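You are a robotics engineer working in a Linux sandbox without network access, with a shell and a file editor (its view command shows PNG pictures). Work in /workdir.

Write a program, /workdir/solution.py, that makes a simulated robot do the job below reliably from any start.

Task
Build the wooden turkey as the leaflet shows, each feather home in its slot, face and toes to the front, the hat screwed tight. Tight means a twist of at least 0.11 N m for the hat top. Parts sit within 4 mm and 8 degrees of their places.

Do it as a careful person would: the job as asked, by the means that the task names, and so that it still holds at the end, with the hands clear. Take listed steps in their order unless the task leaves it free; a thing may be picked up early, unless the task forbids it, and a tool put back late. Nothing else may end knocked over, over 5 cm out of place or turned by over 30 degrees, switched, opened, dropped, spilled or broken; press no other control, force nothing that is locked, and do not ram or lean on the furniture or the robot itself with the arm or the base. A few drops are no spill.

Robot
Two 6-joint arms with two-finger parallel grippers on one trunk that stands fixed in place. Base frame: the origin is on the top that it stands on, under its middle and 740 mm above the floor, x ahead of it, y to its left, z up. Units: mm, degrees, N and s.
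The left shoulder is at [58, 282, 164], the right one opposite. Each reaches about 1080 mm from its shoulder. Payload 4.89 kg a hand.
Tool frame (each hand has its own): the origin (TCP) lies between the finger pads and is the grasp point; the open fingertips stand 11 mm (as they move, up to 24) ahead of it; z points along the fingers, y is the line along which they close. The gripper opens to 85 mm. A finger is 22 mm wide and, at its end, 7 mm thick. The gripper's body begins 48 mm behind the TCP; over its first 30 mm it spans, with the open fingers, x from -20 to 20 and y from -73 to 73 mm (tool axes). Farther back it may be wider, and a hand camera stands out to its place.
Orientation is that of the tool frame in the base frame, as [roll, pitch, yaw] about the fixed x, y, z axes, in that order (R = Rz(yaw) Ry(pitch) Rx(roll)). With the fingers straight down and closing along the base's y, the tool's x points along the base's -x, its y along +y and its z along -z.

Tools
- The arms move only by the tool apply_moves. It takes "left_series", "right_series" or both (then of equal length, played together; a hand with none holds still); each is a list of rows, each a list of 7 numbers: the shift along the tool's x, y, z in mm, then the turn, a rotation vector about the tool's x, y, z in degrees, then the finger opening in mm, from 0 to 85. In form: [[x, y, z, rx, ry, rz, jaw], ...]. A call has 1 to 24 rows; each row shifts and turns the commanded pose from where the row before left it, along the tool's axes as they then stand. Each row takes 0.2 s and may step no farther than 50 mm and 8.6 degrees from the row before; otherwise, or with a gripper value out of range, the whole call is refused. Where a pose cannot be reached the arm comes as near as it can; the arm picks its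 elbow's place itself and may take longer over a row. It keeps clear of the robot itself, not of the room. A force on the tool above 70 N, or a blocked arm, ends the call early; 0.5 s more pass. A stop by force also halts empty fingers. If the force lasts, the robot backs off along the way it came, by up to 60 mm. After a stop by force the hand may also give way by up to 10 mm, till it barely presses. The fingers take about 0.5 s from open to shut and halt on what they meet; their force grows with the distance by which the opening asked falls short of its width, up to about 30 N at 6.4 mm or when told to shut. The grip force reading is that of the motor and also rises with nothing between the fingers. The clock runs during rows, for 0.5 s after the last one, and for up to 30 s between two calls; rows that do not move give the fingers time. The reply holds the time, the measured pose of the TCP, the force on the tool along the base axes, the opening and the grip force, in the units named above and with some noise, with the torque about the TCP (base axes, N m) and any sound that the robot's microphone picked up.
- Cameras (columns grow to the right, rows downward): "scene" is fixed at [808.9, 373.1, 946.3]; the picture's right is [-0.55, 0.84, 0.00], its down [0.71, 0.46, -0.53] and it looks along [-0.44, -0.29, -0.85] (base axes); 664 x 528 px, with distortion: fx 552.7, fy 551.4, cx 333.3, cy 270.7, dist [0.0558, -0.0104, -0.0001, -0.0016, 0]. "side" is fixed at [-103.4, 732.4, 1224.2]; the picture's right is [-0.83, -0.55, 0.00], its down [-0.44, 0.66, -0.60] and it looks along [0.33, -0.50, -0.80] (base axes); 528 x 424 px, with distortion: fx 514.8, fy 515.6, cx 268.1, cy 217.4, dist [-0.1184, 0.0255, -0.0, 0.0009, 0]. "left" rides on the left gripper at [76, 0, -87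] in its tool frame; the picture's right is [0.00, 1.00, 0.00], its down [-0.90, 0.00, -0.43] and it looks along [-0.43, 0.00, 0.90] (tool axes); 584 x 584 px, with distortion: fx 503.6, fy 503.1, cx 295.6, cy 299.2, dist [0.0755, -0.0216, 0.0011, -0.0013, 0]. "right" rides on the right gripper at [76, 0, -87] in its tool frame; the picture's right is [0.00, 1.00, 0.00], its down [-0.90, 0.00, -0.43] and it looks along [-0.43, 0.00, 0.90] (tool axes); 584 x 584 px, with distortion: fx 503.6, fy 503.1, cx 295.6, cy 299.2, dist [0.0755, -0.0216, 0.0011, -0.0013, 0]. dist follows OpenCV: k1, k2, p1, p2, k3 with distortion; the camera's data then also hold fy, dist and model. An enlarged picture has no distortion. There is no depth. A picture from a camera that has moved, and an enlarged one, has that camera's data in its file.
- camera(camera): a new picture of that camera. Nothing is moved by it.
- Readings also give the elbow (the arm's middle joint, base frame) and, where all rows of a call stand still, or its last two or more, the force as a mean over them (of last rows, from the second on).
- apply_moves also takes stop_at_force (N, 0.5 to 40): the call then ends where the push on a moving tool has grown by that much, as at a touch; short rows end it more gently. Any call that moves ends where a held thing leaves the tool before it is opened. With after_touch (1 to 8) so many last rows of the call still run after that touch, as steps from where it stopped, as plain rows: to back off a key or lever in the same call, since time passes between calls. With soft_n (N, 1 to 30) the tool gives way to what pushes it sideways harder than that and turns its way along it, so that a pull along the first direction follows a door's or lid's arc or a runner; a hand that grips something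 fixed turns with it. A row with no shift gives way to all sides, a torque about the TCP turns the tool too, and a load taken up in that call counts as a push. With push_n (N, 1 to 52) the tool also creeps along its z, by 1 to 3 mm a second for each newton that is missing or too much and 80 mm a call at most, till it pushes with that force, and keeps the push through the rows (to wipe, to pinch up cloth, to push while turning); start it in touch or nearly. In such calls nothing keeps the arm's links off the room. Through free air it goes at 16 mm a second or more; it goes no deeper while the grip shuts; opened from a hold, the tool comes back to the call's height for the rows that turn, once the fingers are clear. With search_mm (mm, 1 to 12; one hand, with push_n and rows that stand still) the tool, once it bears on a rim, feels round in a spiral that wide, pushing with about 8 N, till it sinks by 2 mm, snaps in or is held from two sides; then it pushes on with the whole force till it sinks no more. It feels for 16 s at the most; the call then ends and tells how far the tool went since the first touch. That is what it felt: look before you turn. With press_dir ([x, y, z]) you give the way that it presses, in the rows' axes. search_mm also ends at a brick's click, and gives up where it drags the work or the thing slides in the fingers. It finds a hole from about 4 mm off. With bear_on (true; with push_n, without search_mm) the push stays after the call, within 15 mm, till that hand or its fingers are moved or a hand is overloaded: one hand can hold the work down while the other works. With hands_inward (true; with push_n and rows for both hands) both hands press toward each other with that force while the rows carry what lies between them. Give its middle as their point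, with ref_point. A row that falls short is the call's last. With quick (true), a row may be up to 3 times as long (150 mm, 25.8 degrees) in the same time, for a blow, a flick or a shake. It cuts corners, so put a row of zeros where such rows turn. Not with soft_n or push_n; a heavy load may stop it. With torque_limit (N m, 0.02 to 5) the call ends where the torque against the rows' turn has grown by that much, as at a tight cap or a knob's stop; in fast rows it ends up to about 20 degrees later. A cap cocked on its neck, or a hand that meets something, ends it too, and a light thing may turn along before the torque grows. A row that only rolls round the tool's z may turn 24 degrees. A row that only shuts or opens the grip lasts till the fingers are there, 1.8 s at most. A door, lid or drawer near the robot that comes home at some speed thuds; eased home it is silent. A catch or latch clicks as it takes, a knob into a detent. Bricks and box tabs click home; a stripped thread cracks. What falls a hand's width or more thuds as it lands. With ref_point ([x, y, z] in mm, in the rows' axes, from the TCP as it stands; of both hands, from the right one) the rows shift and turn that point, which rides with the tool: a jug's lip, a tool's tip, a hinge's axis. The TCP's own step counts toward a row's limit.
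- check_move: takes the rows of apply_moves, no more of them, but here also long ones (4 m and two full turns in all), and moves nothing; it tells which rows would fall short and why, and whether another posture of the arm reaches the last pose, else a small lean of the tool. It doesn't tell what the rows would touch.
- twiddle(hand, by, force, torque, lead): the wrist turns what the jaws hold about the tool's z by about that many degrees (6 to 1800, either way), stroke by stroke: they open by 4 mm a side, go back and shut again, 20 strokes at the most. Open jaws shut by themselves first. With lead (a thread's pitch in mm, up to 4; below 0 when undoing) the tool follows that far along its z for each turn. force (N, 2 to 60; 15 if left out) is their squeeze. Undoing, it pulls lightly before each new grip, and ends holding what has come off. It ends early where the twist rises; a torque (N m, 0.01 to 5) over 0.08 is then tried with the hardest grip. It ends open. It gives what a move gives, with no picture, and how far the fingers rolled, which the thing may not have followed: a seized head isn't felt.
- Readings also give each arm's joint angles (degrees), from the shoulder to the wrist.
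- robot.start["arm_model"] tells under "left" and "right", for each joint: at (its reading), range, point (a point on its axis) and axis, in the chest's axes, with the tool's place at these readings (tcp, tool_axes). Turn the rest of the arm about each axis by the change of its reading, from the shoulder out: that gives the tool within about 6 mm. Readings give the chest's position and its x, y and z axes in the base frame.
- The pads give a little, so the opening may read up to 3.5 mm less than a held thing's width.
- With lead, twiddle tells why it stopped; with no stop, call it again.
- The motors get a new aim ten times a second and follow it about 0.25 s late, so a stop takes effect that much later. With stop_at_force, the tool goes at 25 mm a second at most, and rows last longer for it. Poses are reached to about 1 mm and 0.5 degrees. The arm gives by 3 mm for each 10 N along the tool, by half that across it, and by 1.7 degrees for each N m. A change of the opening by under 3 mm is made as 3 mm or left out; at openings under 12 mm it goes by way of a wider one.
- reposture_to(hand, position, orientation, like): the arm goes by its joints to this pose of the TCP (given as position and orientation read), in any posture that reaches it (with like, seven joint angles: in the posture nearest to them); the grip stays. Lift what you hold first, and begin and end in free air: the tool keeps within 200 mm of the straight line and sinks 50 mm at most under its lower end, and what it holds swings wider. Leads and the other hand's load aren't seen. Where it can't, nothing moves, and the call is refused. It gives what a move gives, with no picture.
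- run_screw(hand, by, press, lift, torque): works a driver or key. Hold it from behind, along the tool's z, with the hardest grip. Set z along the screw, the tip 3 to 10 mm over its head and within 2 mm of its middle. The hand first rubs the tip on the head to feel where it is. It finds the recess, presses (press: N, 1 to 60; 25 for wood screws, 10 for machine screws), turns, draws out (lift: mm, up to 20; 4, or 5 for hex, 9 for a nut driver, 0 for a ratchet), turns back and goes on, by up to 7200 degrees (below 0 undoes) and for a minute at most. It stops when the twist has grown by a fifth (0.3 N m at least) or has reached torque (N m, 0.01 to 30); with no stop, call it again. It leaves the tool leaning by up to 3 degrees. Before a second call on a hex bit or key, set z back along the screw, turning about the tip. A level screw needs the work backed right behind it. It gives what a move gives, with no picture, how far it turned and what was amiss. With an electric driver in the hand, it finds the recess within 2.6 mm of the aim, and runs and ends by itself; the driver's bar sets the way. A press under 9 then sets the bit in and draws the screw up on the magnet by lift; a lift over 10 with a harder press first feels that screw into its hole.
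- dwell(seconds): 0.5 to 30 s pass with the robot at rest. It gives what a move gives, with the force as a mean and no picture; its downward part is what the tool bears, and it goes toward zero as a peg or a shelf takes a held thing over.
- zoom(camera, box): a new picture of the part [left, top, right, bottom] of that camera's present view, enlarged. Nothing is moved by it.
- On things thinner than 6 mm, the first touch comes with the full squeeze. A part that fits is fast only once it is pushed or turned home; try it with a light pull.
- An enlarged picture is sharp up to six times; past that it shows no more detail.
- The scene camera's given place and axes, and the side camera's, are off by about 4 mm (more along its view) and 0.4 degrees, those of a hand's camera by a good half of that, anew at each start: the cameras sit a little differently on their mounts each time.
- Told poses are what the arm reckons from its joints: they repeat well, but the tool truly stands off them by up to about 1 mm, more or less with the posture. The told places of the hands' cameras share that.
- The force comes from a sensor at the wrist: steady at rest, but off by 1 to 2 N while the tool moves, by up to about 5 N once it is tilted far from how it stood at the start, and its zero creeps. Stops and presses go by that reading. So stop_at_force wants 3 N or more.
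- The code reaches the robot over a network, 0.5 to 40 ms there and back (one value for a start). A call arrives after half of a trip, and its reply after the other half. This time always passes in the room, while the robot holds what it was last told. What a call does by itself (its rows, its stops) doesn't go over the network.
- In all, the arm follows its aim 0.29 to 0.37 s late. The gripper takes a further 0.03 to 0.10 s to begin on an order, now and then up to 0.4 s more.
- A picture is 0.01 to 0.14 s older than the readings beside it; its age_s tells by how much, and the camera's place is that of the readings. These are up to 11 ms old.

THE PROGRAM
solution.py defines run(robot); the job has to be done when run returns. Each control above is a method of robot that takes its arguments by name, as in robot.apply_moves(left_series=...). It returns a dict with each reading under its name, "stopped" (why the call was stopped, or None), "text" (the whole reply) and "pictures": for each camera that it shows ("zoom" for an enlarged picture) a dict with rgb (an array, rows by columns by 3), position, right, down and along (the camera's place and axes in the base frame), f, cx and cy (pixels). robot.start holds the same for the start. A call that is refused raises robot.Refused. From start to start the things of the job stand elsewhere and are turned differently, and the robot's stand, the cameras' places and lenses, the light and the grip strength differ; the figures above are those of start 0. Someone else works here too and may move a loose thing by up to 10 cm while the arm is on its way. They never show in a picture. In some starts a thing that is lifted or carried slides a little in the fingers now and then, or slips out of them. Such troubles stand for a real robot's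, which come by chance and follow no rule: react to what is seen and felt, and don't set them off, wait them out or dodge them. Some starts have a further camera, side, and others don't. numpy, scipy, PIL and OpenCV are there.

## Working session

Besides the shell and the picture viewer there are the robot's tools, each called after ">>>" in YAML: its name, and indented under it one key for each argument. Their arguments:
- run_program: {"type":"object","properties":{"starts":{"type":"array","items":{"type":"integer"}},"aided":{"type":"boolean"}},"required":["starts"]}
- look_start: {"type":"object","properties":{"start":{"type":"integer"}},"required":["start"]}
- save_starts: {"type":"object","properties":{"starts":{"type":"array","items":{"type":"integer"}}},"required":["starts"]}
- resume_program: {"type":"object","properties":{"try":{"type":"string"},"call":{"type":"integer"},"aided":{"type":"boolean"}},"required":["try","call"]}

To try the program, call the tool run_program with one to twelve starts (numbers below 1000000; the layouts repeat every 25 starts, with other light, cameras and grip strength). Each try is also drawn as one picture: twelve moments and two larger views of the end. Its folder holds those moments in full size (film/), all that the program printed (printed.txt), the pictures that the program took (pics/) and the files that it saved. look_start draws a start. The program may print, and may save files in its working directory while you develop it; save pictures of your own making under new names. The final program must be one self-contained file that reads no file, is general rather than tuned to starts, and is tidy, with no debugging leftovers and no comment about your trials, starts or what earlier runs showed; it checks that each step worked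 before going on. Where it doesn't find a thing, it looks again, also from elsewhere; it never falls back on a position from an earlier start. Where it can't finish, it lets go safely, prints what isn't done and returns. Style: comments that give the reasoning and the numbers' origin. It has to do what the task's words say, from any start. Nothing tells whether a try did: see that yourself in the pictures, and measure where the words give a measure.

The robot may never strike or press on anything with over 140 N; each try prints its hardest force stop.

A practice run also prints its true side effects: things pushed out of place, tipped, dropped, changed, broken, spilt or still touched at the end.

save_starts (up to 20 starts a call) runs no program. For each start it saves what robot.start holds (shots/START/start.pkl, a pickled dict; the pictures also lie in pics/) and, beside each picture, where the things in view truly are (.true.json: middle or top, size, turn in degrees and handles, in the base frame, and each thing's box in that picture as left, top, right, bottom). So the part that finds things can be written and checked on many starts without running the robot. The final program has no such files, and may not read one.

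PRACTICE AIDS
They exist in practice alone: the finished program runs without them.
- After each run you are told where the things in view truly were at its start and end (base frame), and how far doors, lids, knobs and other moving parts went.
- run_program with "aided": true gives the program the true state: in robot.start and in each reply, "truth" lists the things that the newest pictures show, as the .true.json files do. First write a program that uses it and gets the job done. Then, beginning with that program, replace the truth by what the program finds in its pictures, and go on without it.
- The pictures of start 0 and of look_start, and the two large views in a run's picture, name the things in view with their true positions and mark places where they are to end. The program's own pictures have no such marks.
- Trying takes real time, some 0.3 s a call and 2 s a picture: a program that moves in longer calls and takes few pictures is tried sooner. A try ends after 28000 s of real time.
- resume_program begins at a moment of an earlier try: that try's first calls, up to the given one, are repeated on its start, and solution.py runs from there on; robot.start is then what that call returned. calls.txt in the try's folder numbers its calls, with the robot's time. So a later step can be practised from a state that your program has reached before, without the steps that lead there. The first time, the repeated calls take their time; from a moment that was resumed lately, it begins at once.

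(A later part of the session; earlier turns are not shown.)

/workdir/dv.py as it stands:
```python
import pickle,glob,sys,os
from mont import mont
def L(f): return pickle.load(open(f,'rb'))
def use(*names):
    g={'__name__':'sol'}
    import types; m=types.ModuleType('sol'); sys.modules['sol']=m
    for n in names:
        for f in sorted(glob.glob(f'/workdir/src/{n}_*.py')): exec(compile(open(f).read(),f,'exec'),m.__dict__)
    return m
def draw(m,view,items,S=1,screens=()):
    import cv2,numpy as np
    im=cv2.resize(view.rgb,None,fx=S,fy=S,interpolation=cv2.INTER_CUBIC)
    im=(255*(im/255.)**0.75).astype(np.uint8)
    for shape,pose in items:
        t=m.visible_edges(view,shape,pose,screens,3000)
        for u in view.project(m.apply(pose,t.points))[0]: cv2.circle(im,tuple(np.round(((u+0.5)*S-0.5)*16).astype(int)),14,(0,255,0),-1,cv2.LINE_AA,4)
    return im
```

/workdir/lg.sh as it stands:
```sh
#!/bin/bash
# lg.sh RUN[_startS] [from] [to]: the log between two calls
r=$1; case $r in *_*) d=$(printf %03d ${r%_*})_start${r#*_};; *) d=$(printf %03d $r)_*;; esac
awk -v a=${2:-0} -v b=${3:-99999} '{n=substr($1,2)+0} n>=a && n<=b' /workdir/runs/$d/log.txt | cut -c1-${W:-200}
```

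>>> run_program:
  starts: [26,28,36,37,27,29,30,33]

```text
start 26: the program ran to its end; ended at 802 s after 476 calls; force stops 0; side effects: none; picture: runs/029_start26/film.png
truly, at the start (base frame, mm): turkey stand middle [505.0, 82.0, 81.0], turned -170.0 degrees; red feather middle [331.0, 230.0, 75.0], turned -87.0 degrees; orange feather middle [322.0, 398.0, 75.0], turned -87.0 degrees; yellow feather middle [391.0, 318.0, 75.0], turned -87.0 degrees; green feather middle [328.0, 286.0, 75.0], turned -87.0 degrees; yellow feather middle [394.0, 262.0, 75.0], turned -87.0 degrees; orange feather middle [325.0, 342.0, 75.0], turned -87.0 degrees; red feather middle [388.0, 374.0, 75.0], turned -87.0 degrees; purple feather middle [391.0, -187.0, 51.0], turned -106.0 degrees; cream feather middle [336.0, -147.0, 51.0], turned -106.0 degrees; blue feather middle [404.0, -141.0, 51.0], turned -106.0 degrees; blue feather middle [349.0, -101.0, 51.0], turned -106.0 degrees; cream feather middle [378.0, -234.0, 51.0], turned -106.0 degrees; purple feather middle [323.0, -193.0, 51.0], turned -106.0 degrees; orange feet middle [226.0, -10.0, 5.0], turned -148.0 degrees; turkey body middle [128.0, -128.0, 28.0], turned -113.0 degrees
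truly, at the end (base frame, mm): turkey stand middle [441.0, 71.0, 81.0], turned -134.0 degrees; red feather middle [552.0, 95.0, 87.0], turned 46.0 degrees; orange feather middle [437.0, -22.0, 113.0], turned -134.0 degrees; yellow feather middle [460.0, 1.0, 129.0], turned -134.0 degrees; green feather middle [486.0, 27.0, 136.0], turned -134.0 degrees; yellow feather middle [512.0, 54.0, 129.0], turned -134.0 degrees; orange feather middle [534.0, 77.0, 113.0], turned -134.0 degrees; red feather middle [420.0, -40.0, 87.0], turned -134.0 degrees; purple feather middle [506.0, 100.0, 84.0], turned 46.0 degrees; cream feather middle [490.0, 83.0, 102.0], turned -134.0 degrees; blue feather middle [449.0, 42.0, 111.0], turned -134.0 degrees; blue feather middle [471.0, 64.0, 111.0], turned -134.0 degrees; cream feather middle [430.0, 22.0, 102.0], turned -134.0 degrees; purple feather middle [414.0, 5.0, 84.0], turned -134.0 degrees; orange feet middle [401.0, 111.0, 25.0], turned -135.0 degrees; turkey body middle [410.0, 101.0, 58.0], turned -45.0 degrees
[476] The turkey is built and its hat is tight.

start 28: the program ran to its end; ended at 1800 s after 830 calls; force stops 0; side effects: turkey short is still touched; picture: runs/029_start28/film.png
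truly, at the start (base frame, mm): turkey stand middle [190.0, 20.0, 81.0], turned -90.0 degrees; red feather middle [275.0, 169.0, 75.0], turned -88.0 degrees; orange feather middle [271.0, 337.0, 75.0], turned -88.0 degrees; yellow feather middle [337.0, 255.0, 75.0], turned -88.0 degrees; green feather middle [274.0, 225.0, 75.0], turned -88.0 degrees; yellow feather middle [338.0, 199.0, 75.0], turned -88.0 degrees; orange feather middle [272.0, 281.0, 75.0], turned -88.0 degrees; red feather middle [336.0, 311.0, 75.0], turned -88.0 degrees; purple feather middle [328.0, -201.0, 51.0], turned -89.0 degrees; cream feather middle [264.0, -178.0, 51.0], turned -89.0 degrees; blue feather middle [327.0, -153.0, 51.0], turned -89.0 degrees; blue feather middle [263.0, -130.0, 51.0], turned -89.0 degrees; cream feather middle [329.0, -249.0, 51.0], turned -89.0 degrees; purple feather middle [265.0, -226.0, 51.0], turned -89.0 degrees; orange feet middle [-5.0, 137.0, 5.0], turned -5.0 degrees; turkey body middle [194.0, -263.0, 28.0], turned 171.0 degrees
truly, at the end (base frame, mm): turkey stand middle [272.0, -12.0, 95.0], turned -70.0 degrees; red feather middle [300.0, 100.0, 87.0], turned 114.0 degrees; orange feather middle [356.0, -52.0, 131.0], turned -72.0 degrees; yellow feather middle [345.0, -20.0, 144.0], turned -71.0 degrees; green feather middle [332.0, 17.0, 146.0], turned -70.0 degrees; yellow feather middle [319.0, 50.0, 136.0], turned -69.0 degrees; orange feather middle [309.0, 78.0, 115.0], turned -68.0 degrees; red feather middle [362.0, -79.0, 108.0], turned -73.0 degrees; purple feather middle [210.0, 165.0, 4.0], turned 50.0 degrees; cream feather middle [283.0, 39.0, 109.0], turned -69.0 degrees; blue feather middle [291.0, 14.0, 121.0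], turned -69.0 degrees; blue feather middle [571.0, -286.0, 663.0], turned 180.0 degrees; cream feather middle [313.0, -40.0, 118.0], turned -71.0 degrees; purple feather middle [320.0, -64.0, 104.0], turned -72.0 degrees; orange feet middle [-5.0, 137.0, 5.0], turned -5.0 degrees; turkey body middle [194.0, -263.0, 28.0], turned 171.0 degrees
[274] Trying again: the stand is not where it was.
[318] Trying again: the stand is not to be seen.
[360] Trying again: the stand is not to be seen.
[401] Trying again: the stand is not to be seen.
[444] Trying again: the stand is not to be seen.
[485] Trying again: the stand is not to be seen.
[526] Trying again: the stand is not to be seen.
[567] Trying again: the stand is not to be seen.
[609] Trying again: the stand is not to be seen.
[650] Trying again: the stand is not to be seen.
[691] Trying again: the stand is not to be seen.
[734] Trying again: the stand is not to be seen.
[775] Trying again: the stand is not to be seen.
[818] Trying again: the stand is not to be seen.
[830] Not done: short blue feather in slot 4, feet, body, wings, collar, head, brim, hat.

start 36: the program ran to its end; ended at 835 s after 505 calls; force stops 0; side effects: none; picture: runs/029_start36/film.png
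truly, at the start (base frame, mm): turkey stand middle [301.0, 118.0, 81.0], turned -90.0 degrees; red feather middle [345.0, 275.0, 75.0], turned -89.0 degrees; orange feather middle [343.0, 443.0, 75.0], turned -89.0 degrees; yellow feather middle [408.0, 359.0, 75.0], turned -89.0 degrees; green feather middle [344.0, 331.0, 75.0], turned -89.0 degrees; yellow feather middle [408.0, 303.0, 75.0], turned -89.0 degrees; orange feather middle [343.0, 387.0, 75.0], turned -89.0 degrees; red feather middle [407.0, 415.0, 75.0], turned -89.0 degrees; purple feather middle [397.0, -105.0, 51.0], turned -90.0 degrees; cream feather middle [333.0, -81.0, 51.0], turned -90.0 degrees; blue feather middle [397.0, -57.0, 51.0], turned -90.0 degrees; blue feather middle [332.0, -33.0, 51.0], turned -90.0 degrees; cream feather middle [397.0, -153.0, 51.0], turned -90.0 degrees; purple feather middle [333.0, -129.0, 51.0], turned -90.0 degrees; orange feet middle [178.0, -52.0, 5.0], turned -118.0 degrees; turkey body middle [524.0, 118.0, 28.0], turned 25.0 degrees
truly, at the end (base frame, mm): turkey stand middle [300.0, 116.0, 81.0], turned -90.0 degrees; red feather middle [363.0, 211.0, 87.0], turned 90.0 degrees; orange feather middle [363.0, 185.0, 113.0], turned -90.0 degrees; yellow feather middle [363.0, 79.0, 129.0], turned -90.0 degrees; green feather middle [363.0, 116.0, 136.0], turned -90.0 degrees; yellow feather middle [363.0, 153.0, 129.0], turned -90.0 degrees; orange feather middle [363.0, 47.0, 113.0], turned 90.0 degrees; red feather middle [363.0, 22.0, 87.0], turned 90.0 degrees; purple feather middle [327.0, 182.0, 84.0], turned -90.0 degrees; cream feather middle [327.0, 159.0, 102.0], turned -90.0 degrees; blue feather middle [327.0, 131.0, 111.0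], turned -90.0 degrees; blue feather middle [327.0, 101.0, 111.0], turned -90.0 degrees; cream feather middle [327.0, 73.0, 102.0], turned -90.0 degrees; purple feather middle [327.0, 50.0, 84.0], turned -90.0 degrees; orange feet middle [243.0, 116.0, 25.0], turned -91.0 degrees; turkey body middle [257.0, 116.0, 58.0], turned 0.0 degrees
[99] Trying again: the long orange feather did not go in.
[111] Trying again: the long orange feather did not go in.
[123] Trying again: the long orange feather did not go in.
[505] The turkey is built and its hat is tight.

start 37: the program ran to its end; ended at 955 s after 576 calls; force stops 0; side effects: none; picture: runs/029_start37/film.png
truly, at the start (base frame, mm): turkey stand middle [399.0, -123.0, 81.0], turned 89.0 degrees; red feather middle [309.0, 93.0, 75.0], turned -124.0 degrees; orange feather middle [404.0, 231.0, 75.0], turned -124.0 degrees; yellow feather middle [410.0, 126.0, 75.0], turned -124.0 degrees; green feather middle [341.0, 139.0, 75.0], turned -124.0 degrees; yellow feather middle [378.0, 80.0, 75.0], turned -124.0 degrees; orange feather middle [373.0, 185.0, 75.0], turned -124.0 degrees; red feather middle [441.0, 172.0, 75.0], turned -124.0 degrees; purple feather middle [391.0, -437.0, 51.0], turned -80.0 degrees; cream feather middle [324.0, -425.0, 51.0], turned -80.0 degrees; blue feather middle [383.0, -390.0, 51.0], turned -80.0 degrees; blue feather middle [315.0, -378.0, 51.0], turned -80.0 degrees; cream feather middle [400.0, -485.0, 51.0], turned -80.0 degrees; purple feather middle [332.0, -472.0, 51.0], turned -80.0 degrees; orange feet middle [139.0, -294.0, 5.0], turned -1.0 degrees; turkey body middle [200.0, -190.0, 28.0], turned -161.0 degrees
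truly, at the end (base frame, mm): turkey stand middle [398.0, -123.0, 81.0], turned 89.0 degrees; red feather middle [333.0, -216.0, 87.0], turned 89.0 degrees; orange feather middle [336.0, -53.0, 113.0], turned 89.0 degrees; yellow feather middle [335.0, -85.0, 129.0], turned -91.0 degrees; green feather middle [335.0, -122.0, 136.0], turned -91.0 degrees; yellow feather middle [334.0, -159.0, 129.0], turned -91.0 degrees; orange feather middle [333.0, -191.0, 113.0], turned 89.0 degrees; red feather middle [337.0, -28.0, 87.0], turned -91.0 degrees; purple feather middle [370.0, -188.0, 84.0], turned -91.0 degrees; cream feather middle [372.0, -80.0, 102.0], turned 89.0 degrees; blue feather middle [370.0, -138.0, 111.0], turned -91.0 degrees; blue feather middle [371.0, -107.0, 111.0], turned -91.0 degrees; cream feather middle [370.0, -165.0, 102.0], turned -91.0 degrees; purple feather middle [372.0, -57.0, 84.0], turned 89.0 degrees; orange feet middle [454.0, -124.0, 25.0], turned 89.0 degrees; turkey body middle [441.0, -124.0, 58.0], turned -178.0 degrees
[58] Trying again: the long red feather did not go in.
[70] Trying again: the long red feather did not go in.
[102] Trying again: the long orange feather did not go in.
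[134] Trying again: the long orange feather did not go in.
[243] Trying again: the short purple feather did not go in.
[342] Trying again: the fingers met something on their way to the feet.
[352] Trying again: the fingers met something on their way to the feet.
[362] Trying again: the fingers met something on their way to the feet.
[372] Trying again: the fingers met something on their way to the feet.
[576] The turkey is built and its hat is tight.

start 27: the program ran to its end; ended at 770 s after 472 calls; force stops 0; side effects: none; picture: runs/029_start27/film.png
truly, at the start (base frame, mm): turkey stand middle [368.0, -88.0, 81.0], turned 12.0 degrees; red feather middle [310.0, 103.0, 75.0], turned -73.0 degrees; orange feather middle [262.0, 264.0, 75.0], turned -73.0 degrees; yellow feather middle [348.0, 202.0, 75.0], turned -73.0 degrees; green feather middle [294.0, 157.0, 75.0], turned -73.0 degrees; yellow feather middle [364.0, 149.0, 75.0], turned -73.0 degrees; orange feather middle [278.0, 211.0, 75.0], turned -73.0 degrees; red feather middle [332.0, 256.0, 75.0], turned -73.0 degrees; purple feather middle [402.0, -397.0, 51.0], turned -90.0 degrees; cream feather middle [338.0, -373.0, 51.0], turned -90.0 degrees; blue feather middle [402.0, -349.0, 51.0], turned -90.0 degrees; blue feather middle [338.0, -325.0, 51.0], turned -90.0 degrees; cream feather middle [402.0, -445.0, 51.0], turned -90.0 degrees; purple feather middle [338.0, -421.0, 51.0], turned -90.0 degrees; orange feet middle [161.0, -72.0, 5.0], turned 155.0 degrees; turkey body middle [250.0, -430.0, 28.0], turned -121.0 degrees
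truly, at the end (base frame, mm): turkey stand middle [366.0, -89.0, 81.0], turned 11.0 degrees; red feather middle [262.0, -44.0, 87.0], turned 11.0 degrees; orange feather middle [423.0, -14.0, 113.0], turned -169.0 degrees; yellow feather middle [391.0, -20.0, 129.0], turned -169.0 degrees; green feather middle [355.0, -27.0, 136.0], turned -169.0 degrees; yellow feather middle [318.0, -34.0, 129.0], turned 11.0 degrees; orange feather middle [287.0, -40.0, 113.0], turned 11.0 degrees; red feather middle [448.0, -9.0, 87.0], turned 11.0 degrees; purple feather middle [297.0, -74.0, 84.0], turned 11.0 degrees; cream feather middle [319.0, -70.0, 102.0], turned -169.0 degrees; blue feather middle [346.0, -65.0, 111.0], turned 11.0 degrees; blue feather middle [377.0, -59.0, 111.0], turned 11.0 degrees; cream feather middle [403.0, -54.0, 102.0], turned 11.0 degrees; purple feather middle [426.0, -50.0, 84.0], turned 11.0 degrees; orange feet middle [376.0, -144.0, 25.0], turned 9.0 degrees; turkey body middle [374.0, -131.0, 58.0], turned -82.0 degrees
[51] Trying again: there is no room to put in the long red feather as it is held.
[472] The turkey is built and its hat is tight.

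start 29: the program ran to its end; ended at 916 s after 519 calls; force stops 0; side effects: none; picture: runs/029_start29/film.png
truly, at the start (base frame, mm): turkey stand middle [225.0, -118.0, 81.0], turned -170.0 degrees; red feather middle [248.0, 60.0, 75.0], turned -104.0 degrees; orange feather middle [288.0, 223.0, 75.0], turned -104.0 degrees; yellow feather middle [330.0, 126.0, 75.0], turned -104.0 degrees; green feather middle [261.0, 114.0, 75.0], turned -104.0 degrees; yellow feather middle [316.0, 72.0, 75.0], turned -104.0 degrees; orange feather middle [275.0, 168.0, 75.0], turned -104.0 degrees; red feather middle [343.0, 180.0, 75.0], turned -104.0 degrees; purple feather middle [311.0, -344.0, 51.0], turned -83.0 degrees; cream feather middle [244.0, -328.0, 51.0], turned -83.0 degrees; blue feather middle [305.0, -296.0, 51.0], turned -83.0 degrees; blue feather middle [238.0, -280.0, 51.0], turned -83.0 degrees; cream feather middle [317.0, -391.0, 51.0], turned -83.0 degrees; purple feather middle [250.0, -376.0, 51.0], turned -83.0 degrees; orange feet middle [482.0, -29.0, 5.0], turned -105.0 degrees; turkey body middle [386.0, -536.0, 28.0], turned 106.0 degrees
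truly, at the end (base frame, mm): turkey stand middle [232.0, -82.0, 81.0], turned -173.0 degrees; red feather middle [333.0, -133.0, 87.0], turned -173.0 degrees; orange feather middle [171.0, -153.0, 113.0], turned -173.0 degrees; yellow feather middle [202.0, -149.0, 129.0], turned -173.0 degrees; green feather middle [239.0, -144.0, 136.0], turned -173.0 degrees; yellow feather middle [277.0, -140.0, 129.0], turned -173.0 degrees; orange feather middle [308.0, -135.0, 113.0], turned -173.0 degrees; red feather middle [146.0, -156.0, 87.0], turned -173.0 degrees; purple feather middle [300.0, -100.0, 84.0], turned 7.0 degrees; cream feather middle [277.0, -103.0, 102.0], turned 7.0 degrees; blue feather middle [220.0, -110.0, 111.0], turned -173.0 degrees; blue feather middle [250.0, -106.0, 111.0], turned 7.0 degrees; cream feather middle [193.0, -114.0, 102.0], turned -173.0 degrees; purple feather middle [170.0, -117.0, 84.0], turned -173.0 degrees; orange feet middle [225.0, -26.0, 25.0], turned -172.0 degrees; turkey body middle [226.0, -39.0, 58.0], turned -173.0 degrees
[215] Trying again: the short purple feather did not go in.
[519] The turkey is built and its hat is tight.

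start 30: the program ran to its end; ended at 868 s after 518 calls; force stops 0; side effects: none; picture: runs/029_start30/film.png
truly, at the start (base frame, mm): turkey stand middle [168.0, 63.0, 81.0], turned -92.0 degrees; red feather middle [261.0, 248.0, 75.0], turned -104.0 degrees; orange feather middle [302.0, 411.0, 75.0], turned -104.0 degrees; yellow feather middle [344.0, 314.0, 75.0], turned -104.0 degrees; green feather middle [275.0, 302.0, 75.0], turned -104.0 degrees; yellow feather middle [330.0, 259.0, 75.0], turned -104.0 degrees; orange feather middle [288.0, 356.0, 75.0], turned -104.0 degrees; red feather middle [357.0, 368.0, 75.0], turned -104.0 degrees; purple feather middle [370.0, -241.0, 51.0], turned -93.0 degrees; cream feather middle [307.0, -214.0, 51.0], turned -93.0 degrees; blue feather middle [373.0, -193.0, 51.0], turned -93.0 degrees; blue feather middle [310.0, -166.0, 51.0], turned -93.0 degrees; cream feather middle [368.0, -289.0, 51.0], turned -93.0 degrees; purple feather middle [305.0, -262.0, 51.0], turned -93.0 degrees; orange feet middle [101.0, -156.0, 5.0], turned 35.0 degrees; turkey body middle [233.0, -108.0, 28.0], turned -101.0 degrees
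truly, at the end (base frame, mm): turkey stand middle [186.0, 54.0, 81.0], turned -89.0 degrees; red feather middle [250.0, -40.0, 87.0], turned -89.0 degrees; orange feather middle [251.0, -15.0, 113.0], turned 91.0 degrees; yellow feather middle [250.0, 17.0, 129.0], turned -89.0 degrees; green feather middle [249.0, 54.0, 136.0], turned -89.0 degrees; yellow feather middle [248.0, 92.0, 129.0], turned 91.0 degrees; orange feather middle [249.0, 124.0, 113.0], turned -89.0 degrees; red feather middle [247.0, 149.0, 87.0], turned -89.0 degrees; purple feather middle [212.0, 120.0, 84.0], turned -89.0 degrees; cream feather middle [212.0, 97.0, 102.0], turned -89.0 degrees; blue feather middle [213.0, 39.0, 111.0], turned -89.0 degrees; blue feather middle [212.0, 69.0, 111.0], turned -89.0 degrees; cream feather middle [213.0, 11.0, 102.0], turned -89.0 degrees; purple feather middle [213.0, -12.0, 84.0], turned -89.0 degrees; orange feet middle [129.0, 53.0, 25.0], turned -90.0 degrees; turkey body middle [143.0, 54.0, 58.0], turned -89.0 degrees
[51] Trying again: the long red feather did not go in.
[86] Trying again: the long red feather did not go in.
[161] Trying again: the long yellow feather did not go in.
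[400] Trying again: the collar has been moved.
[518] The turkey is built and its hat is tight.

start 33: the program ran to its end; ended at 929 s after 523 calls; force stops 0; side effects: none; picture: runs/029_start33/film.png
truly, at the start (base frame, mm): turkey stand middle [231.0, -34.0, 81.0], turned -171.0 degrees; red feather middle [333.0, 168.0, 75.0], turned -115.0 degrees; orange feather middle [404.0, 320.0, 75.0], turned -115.0 degrees; yellow feather middle [426.0, 217.0, 75.0], turned -115.0 degrees; green feather middle [357.0, 219.0, 75.0], turned -115.0 degrees; yellow feather middle [403.0, 166.0, 75.0], turned -115.0 degrees; orange feather middle [380.0, 270.0, 75.0], turned -115.0 degrees; red feather middle [450.0, 268.0, 75.0], turned -115.0 degrees; purple feather middle [342.0, -306.0, 51.0], turned -62.0 degrees; cream feather middle [274.0, -315.0, 51.0], turned -62.0 degrees; blue feather middle [319.0, -263.0, 51.0], turned -62.0 degrees; blue feather middle [251.0, -272.0, 51.0], turned -62.0 degrees; cream feather middle [365.0, -348.0, 51.0], turned -62.0 degrees; purple feather middle [297.0, -357.0, 51.0], turned -62.0 degrees; orange feet middle [156.0, -214.0, 5.0], turned 171.0 degrees; turkey body middle [429.0, -102.0, 28.0], turned 170.0 degrees
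truly, at the end (base frame, mm): turkey stand middle [229.0, -40.0, 81.0], turned -170.0 degrees; red feather middle [146.0, -118.0, 87.0], turned 10.0 degrees; orange feather middle [171.0, -114.0, 113.0], turned 10.0 degrees; yellow feather middle [203.0, -108.0, 129.0], turned -170.0 degrees; green feather middle [239.0, -102.0, 136.0], turned -170.0 degrees; yellow feather middle [276.0, -96.0, 129.0], turned -170.0 degrees; orange feather middle [308.0, -90.0, 113.0], turned -170.0 degrees; red feather middle [332.0, -86.0, 87.0], turned -170.0 degrees; purple feather middle [298.0, -55.0, 84.0], turned 10.0 degrees; cream feather middle [275.0, -59.0, 102.0], turned 10.0 degrees; blue feather middle [248.0, -64.0, 111.0], turned 10.0 degrees; blue feather middle [218.0, -70.0, 111.0], turned 10.0 degrees; cream feather middle [191.0, -74.0, 102.0], turned 10.0 degrees; purple feather middle [168.0, -78.0, 84.0], turned 10.0 degrees; orange feet middle [219.0, 16.0, 25.0], turned -170.0 degrees; turkey body middle [221.0, 2.0, 58.0], turned -173.0 degrees
[290] Trying again: the fingers met something on their way to the feet.
[301] Trying again: the fingers met something on their way to the feet.
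[311] Trying again: the fingers met something on their way to the feet.
[321] Trying again: the fingers met something on their way to the feet.
[331] Trying again: the fingers met something on their way to the feet.
[341] Trying again: the fingers met something on their way to the feet.
[523] The turkey is built and its hat is tight.
```

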